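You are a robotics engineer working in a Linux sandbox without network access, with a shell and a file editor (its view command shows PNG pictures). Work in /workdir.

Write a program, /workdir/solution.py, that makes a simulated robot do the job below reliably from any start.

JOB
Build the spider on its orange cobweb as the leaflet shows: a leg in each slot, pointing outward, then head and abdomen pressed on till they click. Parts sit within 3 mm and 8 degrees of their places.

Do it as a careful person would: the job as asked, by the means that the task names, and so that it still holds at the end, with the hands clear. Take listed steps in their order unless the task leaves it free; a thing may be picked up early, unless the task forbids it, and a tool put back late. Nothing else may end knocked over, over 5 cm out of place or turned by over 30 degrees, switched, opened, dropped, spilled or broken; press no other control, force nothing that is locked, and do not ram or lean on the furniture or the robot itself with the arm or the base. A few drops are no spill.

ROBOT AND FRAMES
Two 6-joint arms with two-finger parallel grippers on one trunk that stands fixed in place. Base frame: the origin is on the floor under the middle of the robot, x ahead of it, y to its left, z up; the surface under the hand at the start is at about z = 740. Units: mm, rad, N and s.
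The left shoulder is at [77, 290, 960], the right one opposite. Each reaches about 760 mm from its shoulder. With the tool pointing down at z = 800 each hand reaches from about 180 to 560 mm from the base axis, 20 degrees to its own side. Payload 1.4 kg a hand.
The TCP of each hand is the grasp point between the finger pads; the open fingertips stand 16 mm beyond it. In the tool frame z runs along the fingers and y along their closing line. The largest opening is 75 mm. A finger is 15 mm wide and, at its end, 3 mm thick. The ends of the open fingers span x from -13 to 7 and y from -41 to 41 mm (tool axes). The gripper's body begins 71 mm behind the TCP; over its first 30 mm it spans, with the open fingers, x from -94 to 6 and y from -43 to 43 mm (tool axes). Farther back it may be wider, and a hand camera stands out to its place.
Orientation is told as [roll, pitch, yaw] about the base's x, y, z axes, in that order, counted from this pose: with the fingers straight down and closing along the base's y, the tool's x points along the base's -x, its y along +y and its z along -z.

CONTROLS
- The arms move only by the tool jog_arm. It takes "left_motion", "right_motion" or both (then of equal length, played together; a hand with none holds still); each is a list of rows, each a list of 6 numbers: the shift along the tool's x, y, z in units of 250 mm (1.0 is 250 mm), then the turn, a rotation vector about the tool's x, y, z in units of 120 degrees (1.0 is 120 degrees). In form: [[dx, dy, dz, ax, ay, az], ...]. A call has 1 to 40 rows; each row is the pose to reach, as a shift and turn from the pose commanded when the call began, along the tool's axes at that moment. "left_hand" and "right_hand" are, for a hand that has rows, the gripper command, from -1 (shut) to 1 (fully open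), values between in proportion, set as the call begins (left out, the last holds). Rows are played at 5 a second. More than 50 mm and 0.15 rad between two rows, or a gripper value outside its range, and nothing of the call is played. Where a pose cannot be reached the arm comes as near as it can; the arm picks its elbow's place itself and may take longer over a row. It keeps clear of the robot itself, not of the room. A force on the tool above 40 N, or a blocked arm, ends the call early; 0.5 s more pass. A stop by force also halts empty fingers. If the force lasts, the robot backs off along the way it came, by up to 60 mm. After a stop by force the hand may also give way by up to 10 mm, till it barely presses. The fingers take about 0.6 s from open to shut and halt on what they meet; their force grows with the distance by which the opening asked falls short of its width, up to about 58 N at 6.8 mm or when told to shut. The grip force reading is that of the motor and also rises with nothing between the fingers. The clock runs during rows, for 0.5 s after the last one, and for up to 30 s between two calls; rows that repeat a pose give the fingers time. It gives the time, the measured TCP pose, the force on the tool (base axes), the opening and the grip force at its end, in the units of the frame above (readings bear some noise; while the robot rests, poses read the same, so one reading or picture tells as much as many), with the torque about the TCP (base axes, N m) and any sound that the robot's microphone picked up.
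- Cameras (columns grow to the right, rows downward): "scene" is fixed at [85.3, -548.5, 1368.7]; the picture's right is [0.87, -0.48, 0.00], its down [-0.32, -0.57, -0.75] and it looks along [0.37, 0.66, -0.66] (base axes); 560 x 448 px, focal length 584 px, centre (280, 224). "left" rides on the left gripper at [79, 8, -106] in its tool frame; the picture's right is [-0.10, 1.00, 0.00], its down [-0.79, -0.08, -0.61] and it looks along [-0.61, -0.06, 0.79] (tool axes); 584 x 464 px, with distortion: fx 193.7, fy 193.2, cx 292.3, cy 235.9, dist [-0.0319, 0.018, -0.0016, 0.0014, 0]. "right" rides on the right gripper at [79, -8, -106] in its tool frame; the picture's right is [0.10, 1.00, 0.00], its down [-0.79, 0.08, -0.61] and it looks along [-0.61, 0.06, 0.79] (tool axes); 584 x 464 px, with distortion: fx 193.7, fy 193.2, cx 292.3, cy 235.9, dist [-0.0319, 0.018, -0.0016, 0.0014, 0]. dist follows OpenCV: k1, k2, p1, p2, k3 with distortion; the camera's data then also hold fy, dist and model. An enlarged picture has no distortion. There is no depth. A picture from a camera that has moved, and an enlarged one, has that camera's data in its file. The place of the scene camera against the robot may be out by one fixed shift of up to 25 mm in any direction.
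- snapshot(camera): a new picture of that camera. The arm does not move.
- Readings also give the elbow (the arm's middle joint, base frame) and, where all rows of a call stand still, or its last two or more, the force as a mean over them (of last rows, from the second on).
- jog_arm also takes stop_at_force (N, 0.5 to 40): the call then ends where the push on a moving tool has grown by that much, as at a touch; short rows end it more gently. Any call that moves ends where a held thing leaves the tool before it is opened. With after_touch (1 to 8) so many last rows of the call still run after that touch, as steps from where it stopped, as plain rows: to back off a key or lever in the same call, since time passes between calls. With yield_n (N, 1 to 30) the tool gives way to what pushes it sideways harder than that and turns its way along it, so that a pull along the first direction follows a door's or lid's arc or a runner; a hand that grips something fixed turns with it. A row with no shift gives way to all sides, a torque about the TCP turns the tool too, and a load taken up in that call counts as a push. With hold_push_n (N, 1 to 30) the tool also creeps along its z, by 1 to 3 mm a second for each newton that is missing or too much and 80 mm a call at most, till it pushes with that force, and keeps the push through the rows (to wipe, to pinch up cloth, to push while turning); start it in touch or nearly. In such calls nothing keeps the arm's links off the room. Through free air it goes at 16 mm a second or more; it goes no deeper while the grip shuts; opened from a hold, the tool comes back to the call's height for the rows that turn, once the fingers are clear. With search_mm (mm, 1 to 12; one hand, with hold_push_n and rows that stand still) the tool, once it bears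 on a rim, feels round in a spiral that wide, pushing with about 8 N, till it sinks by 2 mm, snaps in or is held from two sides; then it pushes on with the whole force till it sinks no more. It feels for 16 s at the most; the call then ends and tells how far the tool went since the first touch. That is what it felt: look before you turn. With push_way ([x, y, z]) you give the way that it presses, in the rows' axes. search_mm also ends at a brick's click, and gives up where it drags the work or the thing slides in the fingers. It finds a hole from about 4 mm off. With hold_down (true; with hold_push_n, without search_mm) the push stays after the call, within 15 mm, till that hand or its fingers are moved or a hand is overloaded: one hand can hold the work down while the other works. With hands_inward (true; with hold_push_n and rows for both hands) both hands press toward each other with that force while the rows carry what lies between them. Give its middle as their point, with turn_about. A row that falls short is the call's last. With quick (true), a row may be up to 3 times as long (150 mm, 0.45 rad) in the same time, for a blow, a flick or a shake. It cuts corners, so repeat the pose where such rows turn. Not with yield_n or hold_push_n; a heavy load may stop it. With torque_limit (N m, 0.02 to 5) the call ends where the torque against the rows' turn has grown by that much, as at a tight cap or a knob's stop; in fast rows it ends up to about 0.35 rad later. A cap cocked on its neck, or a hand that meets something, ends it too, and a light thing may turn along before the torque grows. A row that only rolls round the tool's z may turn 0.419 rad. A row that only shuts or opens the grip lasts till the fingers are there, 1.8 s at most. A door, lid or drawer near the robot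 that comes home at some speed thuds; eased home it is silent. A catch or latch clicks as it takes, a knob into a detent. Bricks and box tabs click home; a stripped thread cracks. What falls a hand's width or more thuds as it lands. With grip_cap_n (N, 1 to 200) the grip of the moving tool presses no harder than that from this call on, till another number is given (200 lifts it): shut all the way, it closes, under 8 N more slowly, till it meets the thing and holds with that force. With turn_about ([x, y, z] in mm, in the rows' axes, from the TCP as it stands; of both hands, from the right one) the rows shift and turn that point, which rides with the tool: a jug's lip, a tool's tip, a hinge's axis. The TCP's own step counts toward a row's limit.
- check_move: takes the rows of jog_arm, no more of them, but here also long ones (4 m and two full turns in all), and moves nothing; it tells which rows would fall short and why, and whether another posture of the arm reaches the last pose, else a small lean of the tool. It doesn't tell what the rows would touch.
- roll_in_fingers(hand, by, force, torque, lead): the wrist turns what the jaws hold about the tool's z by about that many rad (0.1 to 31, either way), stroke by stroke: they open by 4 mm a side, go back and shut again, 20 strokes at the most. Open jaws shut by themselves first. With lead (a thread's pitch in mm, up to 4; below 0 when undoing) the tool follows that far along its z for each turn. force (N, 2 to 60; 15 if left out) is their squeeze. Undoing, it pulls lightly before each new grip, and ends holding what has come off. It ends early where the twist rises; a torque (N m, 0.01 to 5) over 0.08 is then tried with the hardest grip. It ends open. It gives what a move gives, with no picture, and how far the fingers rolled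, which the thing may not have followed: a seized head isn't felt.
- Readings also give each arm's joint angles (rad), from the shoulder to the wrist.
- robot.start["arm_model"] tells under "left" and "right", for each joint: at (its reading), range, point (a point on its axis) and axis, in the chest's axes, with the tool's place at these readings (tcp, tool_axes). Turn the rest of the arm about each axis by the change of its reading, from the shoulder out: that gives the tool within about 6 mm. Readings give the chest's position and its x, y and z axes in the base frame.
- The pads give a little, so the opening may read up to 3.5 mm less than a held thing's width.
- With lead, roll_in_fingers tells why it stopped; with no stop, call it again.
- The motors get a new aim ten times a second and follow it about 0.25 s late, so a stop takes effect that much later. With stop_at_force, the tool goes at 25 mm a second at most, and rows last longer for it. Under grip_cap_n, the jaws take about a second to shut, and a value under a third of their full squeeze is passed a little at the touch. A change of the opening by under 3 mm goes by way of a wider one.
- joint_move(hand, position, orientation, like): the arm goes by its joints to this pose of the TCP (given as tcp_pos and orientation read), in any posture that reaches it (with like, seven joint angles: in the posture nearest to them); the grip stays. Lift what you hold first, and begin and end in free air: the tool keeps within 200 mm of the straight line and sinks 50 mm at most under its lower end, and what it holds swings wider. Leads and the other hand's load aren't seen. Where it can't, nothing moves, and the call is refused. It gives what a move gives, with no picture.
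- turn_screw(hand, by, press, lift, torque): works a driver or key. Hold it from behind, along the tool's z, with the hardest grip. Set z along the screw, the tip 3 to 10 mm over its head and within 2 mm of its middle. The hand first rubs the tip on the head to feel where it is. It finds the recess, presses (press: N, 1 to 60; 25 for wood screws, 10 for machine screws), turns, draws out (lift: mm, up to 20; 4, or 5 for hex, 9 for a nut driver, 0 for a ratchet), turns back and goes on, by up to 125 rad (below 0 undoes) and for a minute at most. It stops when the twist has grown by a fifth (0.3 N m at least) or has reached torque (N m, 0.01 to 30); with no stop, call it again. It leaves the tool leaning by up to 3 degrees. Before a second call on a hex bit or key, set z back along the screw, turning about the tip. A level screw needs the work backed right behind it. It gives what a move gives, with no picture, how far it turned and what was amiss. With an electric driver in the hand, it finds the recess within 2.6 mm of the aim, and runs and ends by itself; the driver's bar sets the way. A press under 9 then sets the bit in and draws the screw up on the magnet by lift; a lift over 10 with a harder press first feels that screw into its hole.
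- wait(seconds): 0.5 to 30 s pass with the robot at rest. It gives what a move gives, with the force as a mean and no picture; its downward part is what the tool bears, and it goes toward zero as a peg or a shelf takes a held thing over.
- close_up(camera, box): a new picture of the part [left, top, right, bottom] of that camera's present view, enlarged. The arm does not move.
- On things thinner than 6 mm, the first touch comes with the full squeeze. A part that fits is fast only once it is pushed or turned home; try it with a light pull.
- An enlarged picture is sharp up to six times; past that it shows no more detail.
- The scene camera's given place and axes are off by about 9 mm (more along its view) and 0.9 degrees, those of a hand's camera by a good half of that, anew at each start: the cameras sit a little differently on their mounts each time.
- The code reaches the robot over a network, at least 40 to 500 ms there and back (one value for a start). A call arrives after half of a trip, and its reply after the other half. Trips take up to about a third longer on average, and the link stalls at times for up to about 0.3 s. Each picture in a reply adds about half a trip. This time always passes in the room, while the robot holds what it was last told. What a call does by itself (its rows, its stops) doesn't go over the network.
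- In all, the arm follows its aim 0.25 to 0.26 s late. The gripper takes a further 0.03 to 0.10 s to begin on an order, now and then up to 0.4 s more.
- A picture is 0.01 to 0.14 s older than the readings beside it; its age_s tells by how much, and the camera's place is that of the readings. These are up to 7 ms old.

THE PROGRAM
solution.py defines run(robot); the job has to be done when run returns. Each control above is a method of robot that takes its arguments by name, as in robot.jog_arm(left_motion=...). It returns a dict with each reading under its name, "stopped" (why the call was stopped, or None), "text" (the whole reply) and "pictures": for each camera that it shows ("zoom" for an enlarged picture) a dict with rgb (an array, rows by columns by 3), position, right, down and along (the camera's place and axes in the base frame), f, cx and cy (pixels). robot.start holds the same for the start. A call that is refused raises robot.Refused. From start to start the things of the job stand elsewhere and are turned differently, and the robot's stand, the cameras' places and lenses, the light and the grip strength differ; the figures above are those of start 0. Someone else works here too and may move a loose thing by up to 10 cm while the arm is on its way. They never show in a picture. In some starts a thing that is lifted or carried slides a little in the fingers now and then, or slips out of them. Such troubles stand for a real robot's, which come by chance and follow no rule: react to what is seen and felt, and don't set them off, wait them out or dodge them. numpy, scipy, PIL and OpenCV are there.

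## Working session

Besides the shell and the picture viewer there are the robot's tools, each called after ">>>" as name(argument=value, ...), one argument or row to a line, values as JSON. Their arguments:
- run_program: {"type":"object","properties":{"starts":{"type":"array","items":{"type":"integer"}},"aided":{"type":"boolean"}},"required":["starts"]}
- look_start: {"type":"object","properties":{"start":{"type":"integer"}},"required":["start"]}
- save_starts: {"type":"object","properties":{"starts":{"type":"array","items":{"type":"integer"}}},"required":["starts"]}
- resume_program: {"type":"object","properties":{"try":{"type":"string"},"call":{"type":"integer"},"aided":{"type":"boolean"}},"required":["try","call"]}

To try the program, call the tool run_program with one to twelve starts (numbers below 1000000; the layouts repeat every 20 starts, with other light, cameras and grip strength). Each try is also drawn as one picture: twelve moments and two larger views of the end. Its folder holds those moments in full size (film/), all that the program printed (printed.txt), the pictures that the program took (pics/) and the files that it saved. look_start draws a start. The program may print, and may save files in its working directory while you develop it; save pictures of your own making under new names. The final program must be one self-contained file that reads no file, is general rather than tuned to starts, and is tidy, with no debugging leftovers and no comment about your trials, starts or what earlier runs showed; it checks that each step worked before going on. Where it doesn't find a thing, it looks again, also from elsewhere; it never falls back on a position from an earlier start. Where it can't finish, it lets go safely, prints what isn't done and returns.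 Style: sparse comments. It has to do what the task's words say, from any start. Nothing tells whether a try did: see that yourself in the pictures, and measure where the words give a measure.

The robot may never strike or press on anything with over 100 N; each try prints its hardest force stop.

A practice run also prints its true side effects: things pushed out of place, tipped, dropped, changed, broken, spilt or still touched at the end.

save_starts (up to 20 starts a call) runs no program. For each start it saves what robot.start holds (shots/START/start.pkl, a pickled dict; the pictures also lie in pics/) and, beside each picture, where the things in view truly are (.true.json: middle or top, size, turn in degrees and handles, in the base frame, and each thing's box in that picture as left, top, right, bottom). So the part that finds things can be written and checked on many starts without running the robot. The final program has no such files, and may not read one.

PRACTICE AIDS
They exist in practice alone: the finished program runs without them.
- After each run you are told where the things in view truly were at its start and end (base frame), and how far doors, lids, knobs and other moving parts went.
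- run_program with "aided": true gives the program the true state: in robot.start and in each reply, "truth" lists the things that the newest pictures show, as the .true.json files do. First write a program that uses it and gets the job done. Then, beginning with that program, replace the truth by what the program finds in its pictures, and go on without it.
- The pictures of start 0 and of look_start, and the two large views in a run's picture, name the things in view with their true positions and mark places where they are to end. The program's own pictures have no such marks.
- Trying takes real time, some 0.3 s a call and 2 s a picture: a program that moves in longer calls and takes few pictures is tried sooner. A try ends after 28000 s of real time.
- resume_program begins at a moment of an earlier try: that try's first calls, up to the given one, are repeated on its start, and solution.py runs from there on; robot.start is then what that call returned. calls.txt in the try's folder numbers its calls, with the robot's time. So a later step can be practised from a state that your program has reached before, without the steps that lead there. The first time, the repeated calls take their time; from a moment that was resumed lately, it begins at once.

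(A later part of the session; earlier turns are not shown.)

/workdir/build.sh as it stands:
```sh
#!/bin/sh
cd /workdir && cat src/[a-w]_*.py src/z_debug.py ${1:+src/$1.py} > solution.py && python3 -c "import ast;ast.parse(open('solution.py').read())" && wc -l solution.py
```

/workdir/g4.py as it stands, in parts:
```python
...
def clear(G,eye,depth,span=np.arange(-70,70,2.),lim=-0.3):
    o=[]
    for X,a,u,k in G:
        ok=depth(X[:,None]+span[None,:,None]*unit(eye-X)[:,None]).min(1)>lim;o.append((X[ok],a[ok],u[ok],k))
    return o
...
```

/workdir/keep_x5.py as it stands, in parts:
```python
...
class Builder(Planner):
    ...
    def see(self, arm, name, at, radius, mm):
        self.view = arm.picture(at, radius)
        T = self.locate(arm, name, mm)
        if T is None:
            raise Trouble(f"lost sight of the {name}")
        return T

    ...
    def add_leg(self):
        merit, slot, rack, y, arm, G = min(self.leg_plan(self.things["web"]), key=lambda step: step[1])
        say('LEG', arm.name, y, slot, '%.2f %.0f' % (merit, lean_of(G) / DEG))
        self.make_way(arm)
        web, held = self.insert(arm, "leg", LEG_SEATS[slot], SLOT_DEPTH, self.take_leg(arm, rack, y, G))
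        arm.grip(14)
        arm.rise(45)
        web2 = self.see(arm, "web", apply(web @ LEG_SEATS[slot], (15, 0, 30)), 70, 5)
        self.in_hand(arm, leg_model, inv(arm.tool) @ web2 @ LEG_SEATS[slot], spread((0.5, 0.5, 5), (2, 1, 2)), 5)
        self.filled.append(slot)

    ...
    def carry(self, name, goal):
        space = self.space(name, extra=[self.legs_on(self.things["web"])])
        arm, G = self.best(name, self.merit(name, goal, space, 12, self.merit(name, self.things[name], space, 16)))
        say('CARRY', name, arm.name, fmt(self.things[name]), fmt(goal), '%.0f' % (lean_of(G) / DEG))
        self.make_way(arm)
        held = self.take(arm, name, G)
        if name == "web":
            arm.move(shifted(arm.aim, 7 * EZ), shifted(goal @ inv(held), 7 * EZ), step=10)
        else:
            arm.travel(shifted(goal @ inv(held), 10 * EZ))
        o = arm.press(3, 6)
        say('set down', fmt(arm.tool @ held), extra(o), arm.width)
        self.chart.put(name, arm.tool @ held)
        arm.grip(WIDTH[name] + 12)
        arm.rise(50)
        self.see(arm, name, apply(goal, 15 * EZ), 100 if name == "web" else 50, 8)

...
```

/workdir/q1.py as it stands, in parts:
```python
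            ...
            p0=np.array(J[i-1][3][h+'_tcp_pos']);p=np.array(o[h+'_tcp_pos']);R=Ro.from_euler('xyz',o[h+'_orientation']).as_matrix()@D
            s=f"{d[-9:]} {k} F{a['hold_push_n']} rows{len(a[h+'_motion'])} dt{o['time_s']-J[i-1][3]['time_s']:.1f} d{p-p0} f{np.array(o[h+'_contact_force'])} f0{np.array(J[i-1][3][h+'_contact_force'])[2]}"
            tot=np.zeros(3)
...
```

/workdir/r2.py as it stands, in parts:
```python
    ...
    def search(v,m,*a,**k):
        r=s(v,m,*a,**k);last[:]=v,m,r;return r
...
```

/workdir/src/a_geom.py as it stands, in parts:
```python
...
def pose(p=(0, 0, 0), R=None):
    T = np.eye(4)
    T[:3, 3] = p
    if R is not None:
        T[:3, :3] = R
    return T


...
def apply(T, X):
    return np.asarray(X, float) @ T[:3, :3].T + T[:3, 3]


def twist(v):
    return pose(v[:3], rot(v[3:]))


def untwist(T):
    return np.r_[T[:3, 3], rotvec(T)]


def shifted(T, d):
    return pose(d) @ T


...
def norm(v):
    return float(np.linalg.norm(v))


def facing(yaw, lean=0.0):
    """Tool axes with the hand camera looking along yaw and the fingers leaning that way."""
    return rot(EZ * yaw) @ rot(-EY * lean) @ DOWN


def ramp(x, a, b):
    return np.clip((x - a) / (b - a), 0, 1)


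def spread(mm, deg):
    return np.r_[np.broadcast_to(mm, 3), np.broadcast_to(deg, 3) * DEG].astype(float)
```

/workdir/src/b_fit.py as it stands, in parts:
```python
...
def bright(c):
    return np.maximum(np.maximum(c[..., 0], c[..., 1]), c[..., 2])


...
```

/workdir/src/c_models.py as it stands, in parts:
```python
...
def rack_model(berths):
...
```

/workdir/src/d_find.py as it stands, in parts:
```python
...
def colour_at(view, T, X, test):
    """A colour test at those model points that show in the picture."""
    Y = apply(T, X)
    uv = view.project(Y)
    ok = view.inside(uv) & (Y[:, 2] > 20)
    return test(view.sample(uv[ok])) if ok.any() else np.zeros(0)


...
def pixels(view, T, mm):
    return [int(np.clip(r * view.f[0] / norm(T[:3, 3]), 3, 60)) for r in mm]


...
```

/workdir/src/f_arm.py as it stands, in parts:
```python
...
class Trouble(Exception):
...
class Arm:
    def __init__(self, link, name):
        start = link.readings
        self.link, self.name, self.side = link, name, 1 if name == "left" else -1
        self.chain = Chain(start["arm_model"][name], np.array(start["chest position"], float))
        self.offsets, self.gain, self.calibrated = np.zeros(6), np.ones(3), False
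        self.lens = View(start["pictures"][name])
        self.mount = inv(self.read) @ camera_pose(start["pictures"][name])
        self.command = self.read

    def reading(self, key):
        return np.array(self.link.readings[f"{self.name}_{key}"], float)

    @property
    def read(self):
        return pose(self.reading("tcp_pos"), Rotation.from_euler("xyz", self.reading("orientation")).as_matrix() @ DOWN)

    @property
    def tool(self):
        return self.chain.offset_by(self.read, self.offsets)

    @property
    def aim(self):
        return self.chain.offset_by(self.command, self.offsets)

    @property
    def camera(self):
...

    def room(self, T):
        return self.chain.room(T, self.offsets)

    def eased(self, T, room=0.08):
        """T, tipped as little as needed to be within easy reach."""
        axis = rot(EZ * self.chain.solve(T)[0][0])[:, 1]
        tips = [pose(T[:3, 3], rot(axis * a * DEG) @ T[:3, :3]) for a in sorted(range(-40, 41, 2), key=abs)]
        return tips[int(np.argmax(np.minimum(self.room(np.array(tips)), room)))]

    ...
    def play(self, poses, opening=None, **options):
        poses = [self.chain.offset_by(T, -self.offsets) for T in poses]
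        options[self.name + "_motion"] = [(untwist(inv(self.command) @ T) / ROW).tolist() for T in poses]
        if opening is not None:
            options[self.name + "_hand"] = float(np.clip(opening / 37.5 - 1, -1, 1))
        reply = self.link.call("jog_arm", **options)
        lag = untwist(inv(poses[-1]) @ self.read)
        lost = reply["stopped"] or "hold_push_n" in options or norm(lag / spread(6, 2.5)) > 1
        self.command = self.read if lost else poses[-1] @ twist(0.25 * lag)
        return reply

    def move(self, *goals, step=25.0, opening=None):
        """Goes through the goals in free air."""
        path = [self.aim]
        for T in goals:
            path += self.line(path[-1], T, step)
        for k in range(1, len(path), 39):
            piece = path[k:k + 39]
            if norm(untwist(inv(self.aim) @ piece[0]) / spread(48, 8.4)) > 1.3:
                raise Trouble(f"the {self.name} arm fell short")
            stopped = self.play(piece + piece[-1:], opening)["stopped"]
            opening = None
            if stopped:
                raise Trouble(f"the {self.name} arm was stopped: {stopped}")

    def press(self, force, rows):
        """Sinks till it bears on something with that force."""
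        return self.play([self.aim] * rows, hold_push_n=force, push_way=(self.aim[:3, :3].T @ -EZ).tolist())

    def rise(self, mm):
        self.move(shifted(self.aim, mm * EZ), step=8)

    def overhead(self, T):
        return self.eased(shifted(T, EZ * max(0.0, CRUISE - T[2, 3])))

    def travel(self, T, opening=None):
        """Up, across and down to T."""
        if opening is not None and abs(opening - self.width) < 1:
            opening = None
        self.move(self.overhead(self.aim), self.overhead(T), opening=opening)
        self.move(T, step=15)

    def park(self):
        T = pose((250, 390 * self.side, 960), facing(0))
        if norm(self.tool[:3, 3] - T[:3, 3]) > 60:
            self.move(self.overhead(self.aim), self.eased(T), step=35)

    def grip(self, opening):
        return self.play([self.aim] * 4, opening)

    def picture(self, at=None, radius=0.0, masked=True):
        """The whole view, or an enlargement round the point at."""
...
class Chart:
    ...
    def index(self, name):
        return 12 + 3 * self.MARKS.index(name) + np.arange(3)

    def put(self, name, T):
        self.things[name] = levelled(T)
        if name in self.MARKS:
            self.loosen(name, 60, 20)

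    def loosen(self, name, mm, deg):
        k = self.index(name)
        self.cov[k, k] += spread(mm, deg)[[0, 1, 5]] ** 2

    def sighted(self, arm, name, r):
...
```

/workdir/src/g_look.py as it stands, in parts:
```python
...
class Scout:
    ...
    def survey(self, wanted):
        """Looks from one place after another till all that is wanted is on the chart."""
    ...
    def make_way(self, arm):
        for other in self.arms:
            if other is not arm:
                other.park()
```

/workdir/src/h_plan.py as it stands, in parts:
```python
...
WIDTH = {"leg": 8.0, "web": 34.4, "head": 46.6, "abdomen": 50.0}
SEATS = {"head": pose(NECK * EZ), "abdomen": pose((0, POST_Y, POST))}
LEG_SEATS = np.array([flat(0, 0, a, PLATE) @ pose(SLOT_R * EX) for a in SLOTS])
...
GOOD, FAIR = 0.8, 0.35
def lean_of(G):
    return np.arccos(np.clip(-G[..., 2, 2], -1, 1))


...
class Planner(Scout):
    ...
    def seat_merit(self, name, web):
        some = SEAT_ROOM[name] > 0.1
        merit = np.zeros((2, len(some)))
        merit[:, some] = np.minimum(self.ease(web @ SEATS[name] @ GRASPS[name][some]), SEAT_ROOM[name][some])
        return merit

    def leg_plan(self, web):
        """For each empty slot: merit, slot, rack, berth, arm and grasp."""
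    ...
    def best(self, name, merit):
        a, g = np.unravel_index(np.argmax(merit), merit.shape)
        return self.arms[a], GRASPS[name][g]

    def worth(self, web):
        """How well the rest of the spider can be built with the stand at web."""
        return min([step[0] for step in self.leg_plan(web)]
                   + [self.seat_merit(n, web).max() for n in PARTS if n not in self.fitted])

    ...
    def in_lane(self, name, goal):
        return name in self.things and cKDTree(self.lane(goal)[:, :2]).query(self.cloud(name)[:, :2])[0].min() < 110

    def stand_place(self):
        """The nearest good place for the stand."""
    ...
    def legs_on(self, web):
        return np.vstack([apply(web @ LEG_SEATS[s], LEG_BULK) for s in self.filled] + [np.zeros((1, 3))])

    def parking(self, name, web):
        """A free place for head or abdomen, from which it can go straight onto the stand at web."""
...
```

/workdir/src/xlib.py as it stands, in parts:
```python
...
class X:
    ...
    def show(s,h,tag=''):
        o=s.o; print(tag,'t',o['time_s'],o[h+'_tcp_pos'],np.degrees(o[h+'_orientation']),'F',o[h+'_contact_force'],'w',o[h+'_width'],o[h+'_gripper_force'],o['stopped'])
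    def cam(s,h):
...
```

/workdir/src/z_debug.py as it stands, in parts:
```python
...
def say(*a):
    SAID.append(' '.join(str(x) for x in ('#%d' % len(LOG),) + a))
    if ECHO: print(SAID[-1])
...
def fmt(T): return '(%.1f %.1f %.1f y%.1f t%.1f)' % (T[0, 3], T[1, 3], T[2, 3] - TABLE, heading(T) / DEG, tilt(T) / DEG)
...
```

```bash
cd /workdir; cp -r src src_v1; python3 - <<'E'
import re
p='src/f_arm.py';s=open(p).read()
s=s.replace('''        self.command = self.read

    def reading''','''        self.command, self.doubt = self.read, 0.25

    def reading''')
s=s.replace('''    def room(self, T):
        return self.chain.room''','''    @property
    def load(self):
        return max(0.0, float(self.reading("contact_force")[2]))

    def room(self, T):
        return self.chain.room''')
old=s[s.index("        lag = untwist(inv(poses[-1]) @ self.read)"):s.index("    def move(self")]
new='''        lag = untwist(inv(poses[-1]) @ self.read)
        # The commanded pose is not reported, so it is kept track of here.
        if "push_way" in options and not reply["stopped"]:
            way = np.array(options["push_way"])
            self.command, self.doubt = poses[-1] @ pose(way * (lag[:3] @ way + 2 + 0.42 * self.load)), 0.5
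        elif reply["stopped"] or norm(lag / spread(7, 2.5)) > 1:
            self.command, self.doubt = self.read, 0.5
        else:
            self.command, self.doubt = poses[-1] @ twist(self.doubt * lag), max(0.25, 0.75 * self.doubt)
        if reply["stopped"]:
            raise Trouble(f"the {self.name} arm was stopped: {reply['stopped']}")
        return reply

'''
s=s.replace(old,new)
s=s.replace('''            stopped = self.play(piece + piece[-1:], opening)["stopped"]
            opening = None
            if stopped:
                raise Trouble(f"the {self.name} arm was stopped: {stopped}")
''','''            self.play(piece + piece[-1:], opening)
            opening = None
''')
s=s.replace('''        """Sinks till it bears on something with that force."""
        return self.play([self.aim] * rows, hold_push_n=force, push_way=(self.aim[:3, :3].T @ -EZ).tolist())
''','''        """Sinks till it bears on something with that force; tells whether a catch was heard to take."""
        reply = self.play([self.aim] * rows, hold_push_n=force, push_way=(self.aim[:3, :3].T @ -EZ).tolist())
        return any(word in str(reply.get("heard")) for word in ("snap", "click"))

    def let_go(self, opening):
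        """Stops pressing, then opens."""
        self.play([shifted(self.tool, 0.25 * self.load * EZ)] * 2)
        self.grip(opening)
''')
s=s.replace("        return self.play([self.aim] * 4, opening)","        self.play([self.aim] * 4, opening)")
open(p,'w').write(s)
p='src/h_plan.py';s=open(p).read()
s=s.replace('pose((0, POST_Y, POST))}','pose((0, POST_Y + 6, POST))}')
open(p,'w').write(s)
E
cat > src/i_build.py <<'E'


# ---------------------------------------------------------------- handling

SLOT_DEPTH = DISC - PLATE - TAB[0][2]
BERTH_DEPTH = RACK[1][2] - TAB[0][2]
PEG_DEPTH = PEG - NECK
NUDGES = ((0, 0), (0, 0), (-1, 0), (1, 0), (0, 0), (0, 1), (0, -1), (-2, 0), (2, 0))


class Hold:
    """A thing in a hand, with its pose in the tool's axes."""

    def __init__(self, arm, name, T):
        self.arm, self.name, self.T, self.width = arm, name, T, arm.width
        self.berth, self.slot, self.tries = None, None, 0

    @property
    def place(self):
        return self.arm.tool @ self.T

    def doubt(self, mm, deg):
        """It can slide along the pads and turn about their closing line; a round part also about its own axis."""
        across = np.outer(self.T[1, :3], self.T[1, :3])
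        spin = 0 if self.name == "leg" else 3 * deg ** 2 * np.outer(EZ, EZ)
        cov = np.zeros((6, 6))
        cov[:3, :3] = mm ** 2 * (np.eye(3) - across) + 0.5 ** 2 * across
        cov[3:, 3:] = (deg ** 2 * across + 0.5 ** 2 * np.eye(3) + spin) * DEG ** 2
        return cov


class Handler(Planner):
    def __init__(self, robot):
        super().__init__(robot)
        self.hold, self.view = None, None

    def see(self, arm, name, at, radius, mm):
        """Takes a picture and tells where the charted thing is in it, expecting it within mm."""
        self.view = arm.picture(at, radius)
        T = inv(arm.camera) @ self.things[name]
        model = rack_model(self.racked[name]) if name in RACKS else MODELS.get(name, web_and_slots)
        sigma = spread((8, 8, 0.6), (0.7, 0.7, 8)) if name in PARTS else spread(8, 1.5)
        r = search(self.view, model, T, sigma, mm, enough=0.6)
        if r.share < 0.3:
            r = search(self.view, model, T, sigma * 2, 35, (0, -5, 5), 3, 0.5)
        if name in PARTS:
            r = fit(self.view, model, r.T, sigma, T, pixels(self.view, T, (3, 2, 1, 0, 0)))
        say(name, '%.2f %d' % (r.share, r.hits), untwist(inv(T) @ r.T) / spread(1, 1))
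        if r.share < (0.4 if name in PARTS else 0.3):
            if name not in RACKS:
                del self.things[name]
            raise Trouble(f"lost sight of the {name}")
        if name in PARTS:
            self.chart.put(name, arm.camera @ r.T)
        else:
            self.chart.sighted(arm, name, r)
        return arm.camera @ r.T

    def leg_shows(self, arm, T):
        dark = colour_at(self.view, inv(arm.camera) @ T, LEG_SPINE[8:], lambda c: ramp(bright(c), 130, 100))
        say('leg shows', len(dark), dark.mean() if len(dark) else 0)
        return len(dark) < 5 or dark.mean() > 0.5

    def in_hand(self, sigma, mm, kind=None):
        """Fits the held thing in the last picture."""
        hold = self.hold
        model = leg_model if hold.name == "leg" else MODELS[hold.name]
        T = inv(hold.arm.mount) @ hold.T
        r = search(self.view, model, T, sigma, mm)
        if kind:
            r = fit(self.view, lambda eye: model(eye, kind), r.T, sigma, reaches=(5, 4, 3, 3))
        say('in hand', '%.2f %d' % (r.share, r.hits), untwist(inv(T) @ r.T) / spread(1, 1), hold.arm.width)
        r.T = hold.arm.mount @ r.T
        return r

    def clasp(self, arm, name):
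        arm.grip(0)
        if not -4 < arm.width - WIDTH[name] < 3:
            raise Trouble(f"the grip on the {name} reads {arm.width:.0f} mm")

    def take_leg(self, arm, rack, y, G):
        berth = pose(y * EY)
        leg = self.things[rack] @ berth
        arm.travel(shifted(leg @ G, 50 * EZ), 26)
        leg = self.see(arm, rack, apply(leg, (8, -y / 3, 22)), 85, 14) @ berth
        if not self.leg_shows(arm, leg):
            self.racked[rack].remove(y)
            raise Trouble("a leg is missing from its rack")
        arm.move(shifted(leg @ G, 42 * EZ), leg @ G, step=10)
        self.clasp(arm, "leg")
        held = inv(arm.tool) @ self.see(arm, rack, apply(leg, (8, 0, 22)), 60, 4) @ berth
        say('held', untwist(G @ held) / spread(1, 1), arm.width)
        arm.rise(25)
        self.racked[rack].remove(y)
        self.hold = Hold(arm, "leg", inv(G) @ twist(untwist(G @ held) * [1, 0, 1, 0, 1, 0]))
        self.hold.berth = rack, y

    def take(self, arm, name, G):
        T = self.things[name]
        radius = 100 if name == "web" else 50
        arm.travel(shifted(T @ G, 50 * EZ), WIDTH[name] + 16)
        T = self.see(arm, name, apply(T, 15 * EZ), radius, 16)
        arm.move(shifted(T @ G, 40 * EZ), T @ G, step=10)
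        self.clasp(arm, name)
        if name == "web":
            T = self.see(arm, name, apply(T, 15 * EZ), radius, 5)
            return inv(arm.tool) @ T
        self.hold = Hold(arm, name, inv(arm.tool) @ self.things.pop(name))
        self.hold.T[1, 3] = 0
        arm.rise(50)
        self.view = arm.picture(apply(self.hold.place, 15 * EZ), 45)
        self.hold.T = self.in_hand(self.hold.doubt(3, 2), 5, "any").T
        say('held', untwist(G @ self.hold.T) / spread(1, 1), arm.width)
        return self.hold.T

    def set_down(self, arm, name, held):
        for _ in range(3):
            arm.press(4, 8)
            if arm.load > 3.5:
                break
        say('set down', fmt(arm.tool @ held), arm.load, arm.width)
        self.chart.put(name, arm.tool @ held)
        arm.let_go(WIDTH[name] + 12)
        self.hold = None
        arm.rise(50)
        self.see(arm, name, apply(self.things[name], 15 * EZ), 100 if name == "web" else 50, 8)

    def carry(self, name, goal):
        space = self.space(name, extra=[self.legs_on(self.things["web"])])
        merit = self.merit(name, goal, space, 12, self.merit(name, self.things[name], space, 16))
        if merit.max() < 0.1:
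            raise Trouble(f"found no way to move the {name}")
        arm, G = self.best(name, merit)
        say('CARRY', name, arm.name, fmt(self.things[name]), fmt(goal), '%.0f' % (lean_of(G) / DEG))
        self.make_way(arm)
        held = self.take(arm, name, G)
        if name == "web":
            self.chart.loosen(name, 60, 20)
            arm.move(shifted(arm.aim, 7 * EZ), shifted(goal @ inv(held), 7 * EZ), step=10)
        else:
            arm.travel(shifted(goal @ inv(held), 10 * EZ))
        self.set_down(arm, name, held)

    def insert(self, base, seat, depth):
        """Brings the held thing down over its seat on base till it has entered; tells whether it clicked."""
        def goal(gap, nudge=(0, 0)):
            return shifted(T @ seat @ pose((*nudge, 0)), (depth + gap) * EZ) @ inv(hold.T)

        def height():
            return (inv(T @ seat) @ hold.place)[2, 3]

        hold, T = self.hold, self.things[base]
        arm, leg = hold.arm, hold.name == "leg"
        sigma = spread((0.8, 0.4, 2.5), (0.5, 3, 0.5)) if leg else hold.doubt(1, 1)
        arm.travel(goal(36))
        T = self.see(arm, base, apply(hold.place, (0, 0, 8 if leg else -10)), 70 if leg else 80, 14)
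        r = self.in_hand(sigma, 3)
        if leg:
            hold.T = r.T
        arm.move(goal(6), step=8)
        for nudge in NUDGES:
            T = self.see(arm, base, apply(hold.place, (0, 0, 8 if leg else 0)), 50 if leg else 70, 4)
            self.in_hand(sigma, 2)
            arm.move(goal(3, nudge), step=4)
            say('aimed', nudge, untwist(inv(T @ seat) @ hold.place) / spread(1, 1))
            clicked = arm.press(4, 11 if leg else 8)
            say('DOWN', untwist(inv(T @ seat) @ hold.place) / spread(1, 1), arm.reading("contact_force"), clicked)
            if base == "web":
                self.chart.loosen(base, 3, 2)
            if clicked or height() < depth - (6 if leg else 3):
                if leg and height() > 2:
                    arm.press(7, 6)
                    say('MORE', height(), arm.load)
                return clicked
            arm.move(goal(6), step=4)
        raise Trouble(f"the {hold.name} would not go in")

    def leave(self, opening):
        arm = self.hold.arm
        arm.let_go(opening)
        self.hold = None
        arm.rise(48)


class Builder(Handler):
    def __init__(self, robot):
        super().__init__(robot)
        self.arranged = False

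    def acquaint(self):
        """Lets each arm see its own rack and the web from where it will work."""
        for arm in self.arms[::-1]:
            self.make_way(arm)
            rack = max(RACKS, key=lambda n: self.things[n][1, 3] * arm.side)
            for name, W in ((rack, self.things[rack] @ pose((10, 0, 115), facing(0))),
                            ("web", pose(self.things["web"][:3, 3] + [-15, 0, 125], facing(-arm.side * 70 * DEG)))):
                arm.move(arm.overhead(arm.aim), arm.eased(W))
                self.see(arm, name, self.things[name][:3, 3] + 15 * EZ, 105, 30)

    def arrange(self):
        """Moves the stand to where the arms reach all of it, clearing its way first."""
        goal = self.stand_place()
        if goal is not self.things["web"]:
            for name in PARTS:
                if self.in_lane(name, goal):
                    self.carry(name, self.parking(name, goal))
            self.carry("web", goal)
        self.arranged = True

    def fetch_leg(self):
        plan = self.leg_plan(self.things["web"])
        if not plan:
            raise Trouble("no leg is left in the racks")
        merit, slot, rack, y, arm, G = min(plan, key=lambda step: step[1])
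        say('LEG', arm.name, y, slot, '%.2f %.0f' % (merit, lean_of(G) / DEG))
        self.make_way(arm)
        self.take_leg(arm, rack, y, G)
        self.hold.slot = slot

    def fit_leg(self):
        hold, arm = self.hold, self.hold.arm
        ease = self.ease(self.things["web"] @ LEG_SEATS @ inv(hold.T))[self.arms.index(arm)]
        ease[self.filled] = -1
        slot = hold.slot if ease[hold.slot] > 0.2 else int(np.argmax(ease))
        if ease[slot] < 0.1 or hold.tries > 2:
            rack, y = hold.berth
            self.insert(rack, pose(y * EY), BERTH_DEPTH)
            self.racked[rack].append(y)
            return self.leave(26)
        self.insert("web", LEG_SEATS[slot], SLOT_DEPTH)
        self.filled.append(slot)
        self.leave(14)
        leg = self.things["web"] @ LEG_SEATS[slot]
        leg = self.see(arm, "web", apply(leg, (15, 0, 30)), 70, 5) @ LEG_SEATS[slot]
        self.leg_shows(arm, leg)
        T = inv(arm.camera) @ leg
        r = search(self.view, leg_model, T, spread((0.5, 0.5, 5), (1, 0.5, 1)), 4)
        say('CHECK', '%.2f' % r.share, untwist(inv(T) @ r.T) / spread(1, 1))

    def fetch_part(self, name):
        web = self.things["web"]
        merit = self.merit(name, self.things[name], self.space(name), 16, self.seat_merit(name, web))
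        if merit.max() < FAIR:
            return self.carry(name, self.parking(name, web))
        arm, G = self.best(name, merit)
        say('PART', name, arm.name, '%.2f %.0f' % (merit.max(), lean_of(G) / DEG))
        self.make_way(arm)
        self.take(arm, name, G)

    def fit_part(self):
        name, arm = self.hold.name, self.hold.arm
        clicked = self.insert("web", SEATS[name], PEG_DEPTH)
        for force in (12, 18, 24, 30):
            clicked = clicked or arm.press(force, 6)
            say('PRESS', force, untwist(inv(self.things["web"] @ SEATS[name]) @ self.hold.place) / spread(1, 1), arm.reading("contact_force"), clicked)
        if not clicked:
            raise Trouble(f"the {name} did not click")
        self.fitted.append(name)
        self.leave(WIDTH[name] + 6)
        T = self.see(arm, "web", apply(self.things["web"] @ SEATS[name], (0, 0, 0)), 80, 5) @ SEATS[name]
        T = inv(arm.camera) @ T
        r = search(self.view, MODELS[name], T, spread(3, 4), 5)
        say('CHECK', '%.2f' % r.share, untwist(inv(T) @ r.T) / spread(1, 1))

    def undone(self):
        return [f"{8 - len(self.filled)} of the legs"] * (len(self.filled) < 8) + [n for n in PARTS if n not in self.fitted]

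    def step(self):
        loose = [n for n in PARTS if n not in self.fitted]
        self.survey(["web", *RACKS] + [n for n in loose if not (self.hold and self.hold.name == n)])
        if self.hold:
            self.hold.tries += 1
            self.make_way(self.hold.arm)
            return self.fit_leg() if self.hold.name == "leg" else self.fit_part()
        if not self.arranged or self.worth(self.things["web"]) < 0.2:
            self.arrange()
        return self.fetch_leg() if len(self.filled) < 8 else self.fetch_part(loose[0])

    def recover(self):
        """Opens any hand that is not meant to hold something, and lifts both clear."""
        if self.hold and self.hold.arm.width < self.hold.width - 3:
            say('DROPPED', self.hold.name)
            self.hold = None
        for arm in self.arms:
            if not (self.hold and self.hold.arm is arm) and arm.reading("gripper_force") > 15:
                arm.let_go(arm.width + 8)
            arm.move(arm.overhead(arm.aim), step=10)

    def build(self):
        self.survey(("web",) + RACKS + PARTS)
        self.acquaint()
        say(*[n + fmt(T) for n, T in self.things.items()])
        setbacks = 0
        for _ in range(60):
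            if not self.undone() or setbacks > 4:
                break
            try:
                self.step()
            except Trouble as trouble:
                print("Trying again:", trouble)
                say('TROUBLE', trouble)
                setbacks += 1
                self.recover()
E
cat > src/x4.py <<'E'
@guarded
def run(robot):
    j = Builder(robot)
    j.build()
    print(j.undone())
    for a in j.arms: a.park()
E
./build.sh x4; python3 k6.py
```

```text
1606 solution.py
0 (388 -3 -93) 0.95 h0.74 a0.00 regrasp (223 -85 91) (262 -114 171) 0.95 5.2s
1 (449 -23 -85) 0.87 h0.00 regrasp (603 5 117) (294 96 177) 0.80 a0.56 2.4s
2 (380 -22 -92) 0.95 h0.09 regrasp (217 -222 11) (249 -220 71) 0.46 a-0.00 regrasp (552 -10 122) (549 -85 -178) 0.97 7.5s
3 (519 -20 89) -0.00 -> (479 -10 89) 0.80 carry 0.92 h0.90 a0.84 0.9s
4 (519 -22 -86) 0.00 -> (449 -12 -86) 0.90 head (373 24 -95) (349 144 -95) abdo (352 -88 -47) (349 -156 -47) carry 0.92 h0.95 a0.90 9.7s
5 (423 80 87) 0.02 -> (363 100 42) 0.84 carry 1.00 h0.80 a0.92 5.3s
6 (502 -20 -87) 0.00 -> (452 -10 -87) 0.90 head (336 -21 -61) (338 -156 -61) carry 1.00 h0.95 a0.63 3.8s
7 (525 -34 91) -0.00 -> (455 -4 91) 0.84 carry 0.92 h0.95 a0.74 4.8s
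8 (550 30 1) -0.00 -> (420 40 1) 0.80 abdo (378 30 116) (346 208 116) carry 0.87 h0.18 regrasp (329 -214 174) (331 -212 114) 0.95 a0.84 26.7s
9 (490 -26 -86) 0.00 -> (460 -6 -101) 0.84 carry 1.00 h0.95 a0.90 1.0s
10 (527 -19 13) -0.00 -> (447 -9 73) 0.83 head (350 -29 -42) (347 135 -42) carry 0.87 h0.80 a0.92 13.6s
11 (490 49 -92) 0.00 -> (440 29 -77) 0.81 carry 1.00 h0.18 regrasp (332 225 127) (338 209 87) 0.95 a0.83 3.7s
12 (370 23 -91) 0.92 h0.95 a0.95 0.1s
13 (481 -24 -97) 0.07 -> (451 -4 -97) 0.90 carry 1.00 h0.82 a0.90 0.9s
14 (501 50 -89) -0.00 -> (431 20 -89) 0.92 carry 1.00 h0.95 a0.48 3.5s
15 (476 -7 -87) 0.45 -> (456 -7 -87) 0.90 carry 1.00 h0.43 a0.56 0.3s
16 (526 36 10) -0.00 -> (456 16 70) 0.71 carry 0.92 h0.21 regrasp (342 85 58) (313 119 58) 0.95 a0.98 18.5s
17 (388 0 -90) 0.95 h0.07 regrasp (232 93 -40) (249 -112 -80) 0.82 a0.00 regrasp (525 -197 156) (519 -97 -164) 0.95 7.8s
18 (444 23 -101) 0.87 h0.80 a0.00 regrasp (276 -4 -135) (259 2 -175) 0.90 1.8s
19 (453 34 -93) 0.45 -> (443 24 -78) 0.88 carry 1.00 h0.84 a0.31 regrasp (319 -181 -54) (321 -183 -134) 0.90 3.7s
```

>>> run_program(
  starts=[0,3,6,12],
)

```text
start 0: the program ran to its end; ended at 542 s after 281 calls; force stops 0; side effects: none; picture: runs/015_start0/film.png
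truly, at the start (base frame, mm): cobweb stand middle [388.0, -3.0, 760.0], turned -93.0 degrees; spider leg middle [338.0, 154.0, 772.0], turned 90.0 degrees; spider leg middle [380.0, 154.0, 772.0], turned 90.0 degrees; spider leg middle [422.0, 154.0, 772.0], turned 90.0 degrees; spider leg middle [464.0, 154.0, 772.0], turned 90.0 degrees; spider leg middle [338.0, -190.0, 772.0], turned -90.0 degrees; spider leg middle [380.0, -190.0, 772.0], turned -90.0 degrees; spider leg middle [422.0, -190.0, 772.0], turned -90.0 degrees; spider leg middle [464.0, -190.0, 772.0], turned -90.0 degrees; spider head middle [263.0, 145.0, 753.0], turned 0.0 degrees; spider abdomen middle [223.0, -85.0, 761.0], turned 91.0 degrees; backbone middle [351.0, -338.0, 758.0], turned -70.0 degrees; leg bone middle [464.0, -331.0, 767.0], turned 180.0 degrees; ribcage middle [271.0, -358.0, 765.0], turned -98.0 degrees; leg bone middle [464.0, -369.0, 767.0], turned 180.0 degrees; grinning skull middle [352.0, -428.0, 773.0], turned -105.0 degrees
truly, at the end (base frame, mm): cobweb stand middle [388.0, -2.0, 760.0], turned -94.0 degrees; spider leg middle [430.0, 34.0, 776.0], turned 40.0 degrees; spider leg middle [344.0, -34.0, 776.0], turned -143.0 degrees; spider leg middle [368.0, -52.0, 776.0], turned -112.0 degrees; spider leg middle [398.0, -55.0, 776.0], turned -80.0 degrees; spider leg middle [375.0, 52.0, 776.0], turned 105.0 degrees; spider leg middle [349.0, 37.0, 776.0], turned 135.0 degrees; spider leg middle [405.0, 51.0, 776.0], turned 72.0 degrees; spider leg middle [425.0, -42.0, 776.0], turned -48.0 degrees; spider head middle [388.0, -2.0, 785.0], turned -94.0 degrees; spider abdomen middle [455.0, -6.0, 777.0], turned -94.0 degrees; ribcage middle [271.0,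 -358.0, 765.0], turned -98.0 degrees; grinning skull middle [352.0, -428.0, 773.0], turned -105.0 degrees; pelvis middle [266.0, -458.0, 753.0], turned -80.0 degrees; backbone middle [351.0, -338.0, 758.0], turned -70.0 degrees; leg bone middle [464.0, -369.0, 767.0], turned 180.0 degrees
[]
calls 281 pics 91 cpu 47

start 3: the program ran to its end; ended at 526 s after 247 calls; force stops 0; side effects: none; picture: runs/015_start3/film.png
truly, at the start (base frame, mm): cobweb stand middle [519.0, -20.0, 760.0], turned 89.0 degrees; spider leg middle [388.0, 154.0, 772.0], turned 90.0 degrees; spider leg middle [430.0, 154.0, 772.0], turned 90.0 degrees; spider leg middle [472.0, 154.0, 772.0], turned 90.0 degrees; spider leg middle [514.0, 154.0, 772.0], turned 90.0 degrees; spider leg middle [388.0, -190.0, 772.0], turned -90.0 degrees; spider leg middle [430.0, -190.0, 772.0], turned -90.0 degrees; spider leg middle [472.0, -190.0, 772.0], turned -90.0 degrees; spider leg middle [514.0, -190.0, 772.0], turned -90.0 degrees; spider head middle [306.0, 127.0, 753.0], turned -130.0 degrees; spider abdomen middle [312.0, -52.0, 761.0], turned -46.0 degrees; ribcage middle [321.0, -358.0, 765.0], turned -98.0 degrees; backbone middle [401.0, -338.0, 758.0], turned -70.0 degrees; leg bone middle [514.0, -331.0, 767.0], turned 180.0 degrees; grinning skull middle [402.0, -428.0, 773.0], turned -105.0 degrees; leg bone middle [514.0, -369.0, 767.0], turned 180.0 degrees
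truly, at the end (base frame, mm): cobweb stand middle [498.0, -12.0, 760.0], turned 89.0 degrees; spider leg middle [541.0, 23.0, 776.0], turned 39.0 degrees; spider leg middle [486.0, 42.0, 776.0], turned 103.0 degrees; spider leg middle [516.0, 41.0, 776.0], turned 71.0 degrees; spider leg middle [459.0, -49.0, 776.0], turned -137.0 degrees; spider leg middle [484.0, -64.0, 776.0], turned -105.0 degrees; spider leg middle [514.0, -64.0, 776.0], turned -73.0 degrees; spider leg middle [460.0, 27.0, 776.0], turned 135.0 degrees; spider leg middle [540.0, -48.0, 776.0], turned -42.0 degrees; spider head middle [498.0, -12.0, 785.0], turned 90.0 degrees; spider abdomen middle [431.0, -11.0, 777.0], turned 90.0 degrees; ribcage middle [321.0, -358.0, 765.0], turned -98.0 degrees; pelvis middle [316.0, -458.0, 753.0], turned -80.0 degrees; grinning skull middle [402.0, -428.0, 773.0], turned -105.0 degrees; backbone middle [401.0, -338.0, 758.0], turned -70.0 degrees; leg bone middle [514.0, -369.0, 767.0], turned 180.0 degrees
[]
calls 247 pics 74 cpu 38

start 6: the program ran to its end; ended at 613 s after 274 calls; force stops 0; side effects: none; picture: runs/015_start6/film.png
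truly, at the start (base frame, mm): cobweb stand middle [502.0, -20.0, 760.0], turned -87.0 degrees; spider leg middle [438.0, 154.0, 772.0], turned 90.0 degrees; spider leg middle [480.0, 154.0, 772.0], turned 90.0 degrees; spider leg middle [522.0, 154.0, 772.0], turned 90.0 degrees; spider leg middle [564.0, 154.0, 772.0], turned 90.0 degrees; spider leg middle [438.0, -190.0, 772.0], turned -90.0 degrees; spider leg middle [480.0, -190.0, 772.0], turned -90.0 degrees; spider leg middle [522.0, -190.0, 772.0], turned -90.0 degrees; spider leg middle [564.0, -190.0, 772.0], turned -90.0 degrees; spider head middle [336.0, -21.0, 753.0], turned -61.0 degrees; spider abdomen middle [357.0, 156.0, 761.0], turned -131.0 degrees; pelvis middle [366.0, -458.0, 753.0], turned -80.0 degrees; ribcage middle [371.0, -358.0, 765.0], turned -98.0 degrees; grinning skull middle [452.0, -428.0, 773.0], turned -105.0 degrees; backbone middle [451.0, -338.0, 758.0], turned -70.0 degrees; graveyard plinth middle [501.0, -593.0, 771.0], turned -90.0 degrees
truly, at the end (base frame, mm): cobweb stand middle [419.0, -14.0, 760.0], turned -75.0 degrees; spider leg middle [388.0, -59.0, 776.0], turned -125.0 degrees; spider leg middle [446.0, -62.0, 776.0], turned -60.0 degrees; spider leg middle [416.0, -69.0, 776.0], turned -92.0 degrees; spider leg middle [447.0, 33.0, 776.0], turned 59.0 degrees; spider leg middle [370.0, 10.0, 776.0], turned 153.0 degrees; spider leg middle [387.0, 31.0, 776.0], turned 126.0 degrees; spider leg middle [418.0, 41.0, 776.0], turned 91.0 degrees; spider leg middle [467.0, -40.0, 776.0], turned -28.0 degrees; spider head middle [419.0, -14.0, 785.0], turned -75.0 degrees; spider abdomen middle [483.0, 4.0, 777.0], turned -75.0 degrees; ribcage middle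 [371.0, -358.0, 765.0], turned -98.0 degrees; pelvis middle [366.0, -458.0, 753.0], turned -80.0 degrees; grinning skull middle [452.0, -428.0, 773.0], turned -105.0 degrees; backbone middle [451.0, -338.0, 758.0], turned -70.0 degrees; leg bone middle [564.0, -369.0, 767.0], turned 180.0 degrees
Trying again: lost sight of the web
[]
calls 274 pics 79 cpu 43

start 12: the program ran to its end; ended at 527 s after 225 calls; force stops 0; side effects: none; picture: runs/015_start12/film.png
truly, at the start (base frame, mm): cobweb stand middle [370.0, 23.0, 760.0], turned -91.0 degrees; spider leg middle [288.0, 204.0, 772.0], turned 90.0 degrees; spider leg middle [330.0, 204.0, 772.0], turned 90.0 degrees; spider leg middle [372.0, 204.0, 772.0], turned 90.0 degrees; spider leg middle [414.0, 204.0, 772.0], turned 90.0 degrees; spider leg middle [288.0, -140.0, 772.0], turned -90.0 degrees; spider leg middle [330.0, -140.0, 772.0], turned -90.0 degrees; spider leg middle [372.0, -140.0, 772.0], turned -90.0 degrees; spider leg middle [414.0, -140.0, 772.0], turned -90.0 degrees; spider head middle [481.0, 189.0, 753.0], turned -124.0 degrees; spider abdomen middle [498.0, -206.0, 761.0], turned -17.0 degrees; backbone middle [301.0, -288.0, 758.0], turned -70.0 degrees; leg bone middle [414.0, -281.0, 767.0], turned 180.0 degrees; ribcage middle [221.0, -308.0, 765.0], turned -98.0 degrees; leg bone middle [414.0, -319.0, 767.0], turned 180.0 degrees; grinning skull middle [302.0, -378.0, 773.0], turned -105.0 degrees
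truly, at the end (base frame, mm): cobweb stand middle [375.0, 25.0, 760.0], turned -91.0 degrees; spider leg middle [413.0, -14.0, 776.0], turned -45.0 degrees; spider leg middle [387.0, -28.0, 776.0], turned -77.0 degrees; spider leg middle [356.0, -27.0, 776.0], turned -109.0 degrees; spider leg middle [332.0, -9.0, 776.0], turned -141.0 degrees; spider leg middle [415.0, 62.0, 776.0], turned 43.0 degrees; spider leg middle [389.0, 78.0, 776.0], turned 75.0 degrees; spider leg middle [359.0, 77.0, 776.0], turned 107.0 degrees; spider leg middle [334.0, 61.0, 776.0], turned 139.0 degrees; spider head middle [375.0, 25.0, 785.0], turned -92.0 degrees; spider abdomen middle [442.0, 23.0, 777.0], turned -91.0 degrees; grinning skull middle [302.0, -378.0, 773.0], turned -105.0 degrees; ribcage middle [221.0, -308.0, 765.0], turned -98.0 degrees; pelvis middle [216.0, -408.0, 753.0], turned -80.0 degrees; backbone middle [301.0, -288.0, 758.0], turned -70.0 degrees; leg bone middle [414.0, -319.0, 767.0], turned 180.0 degrees
[]
calls 225 pics 67 cpu 29
```

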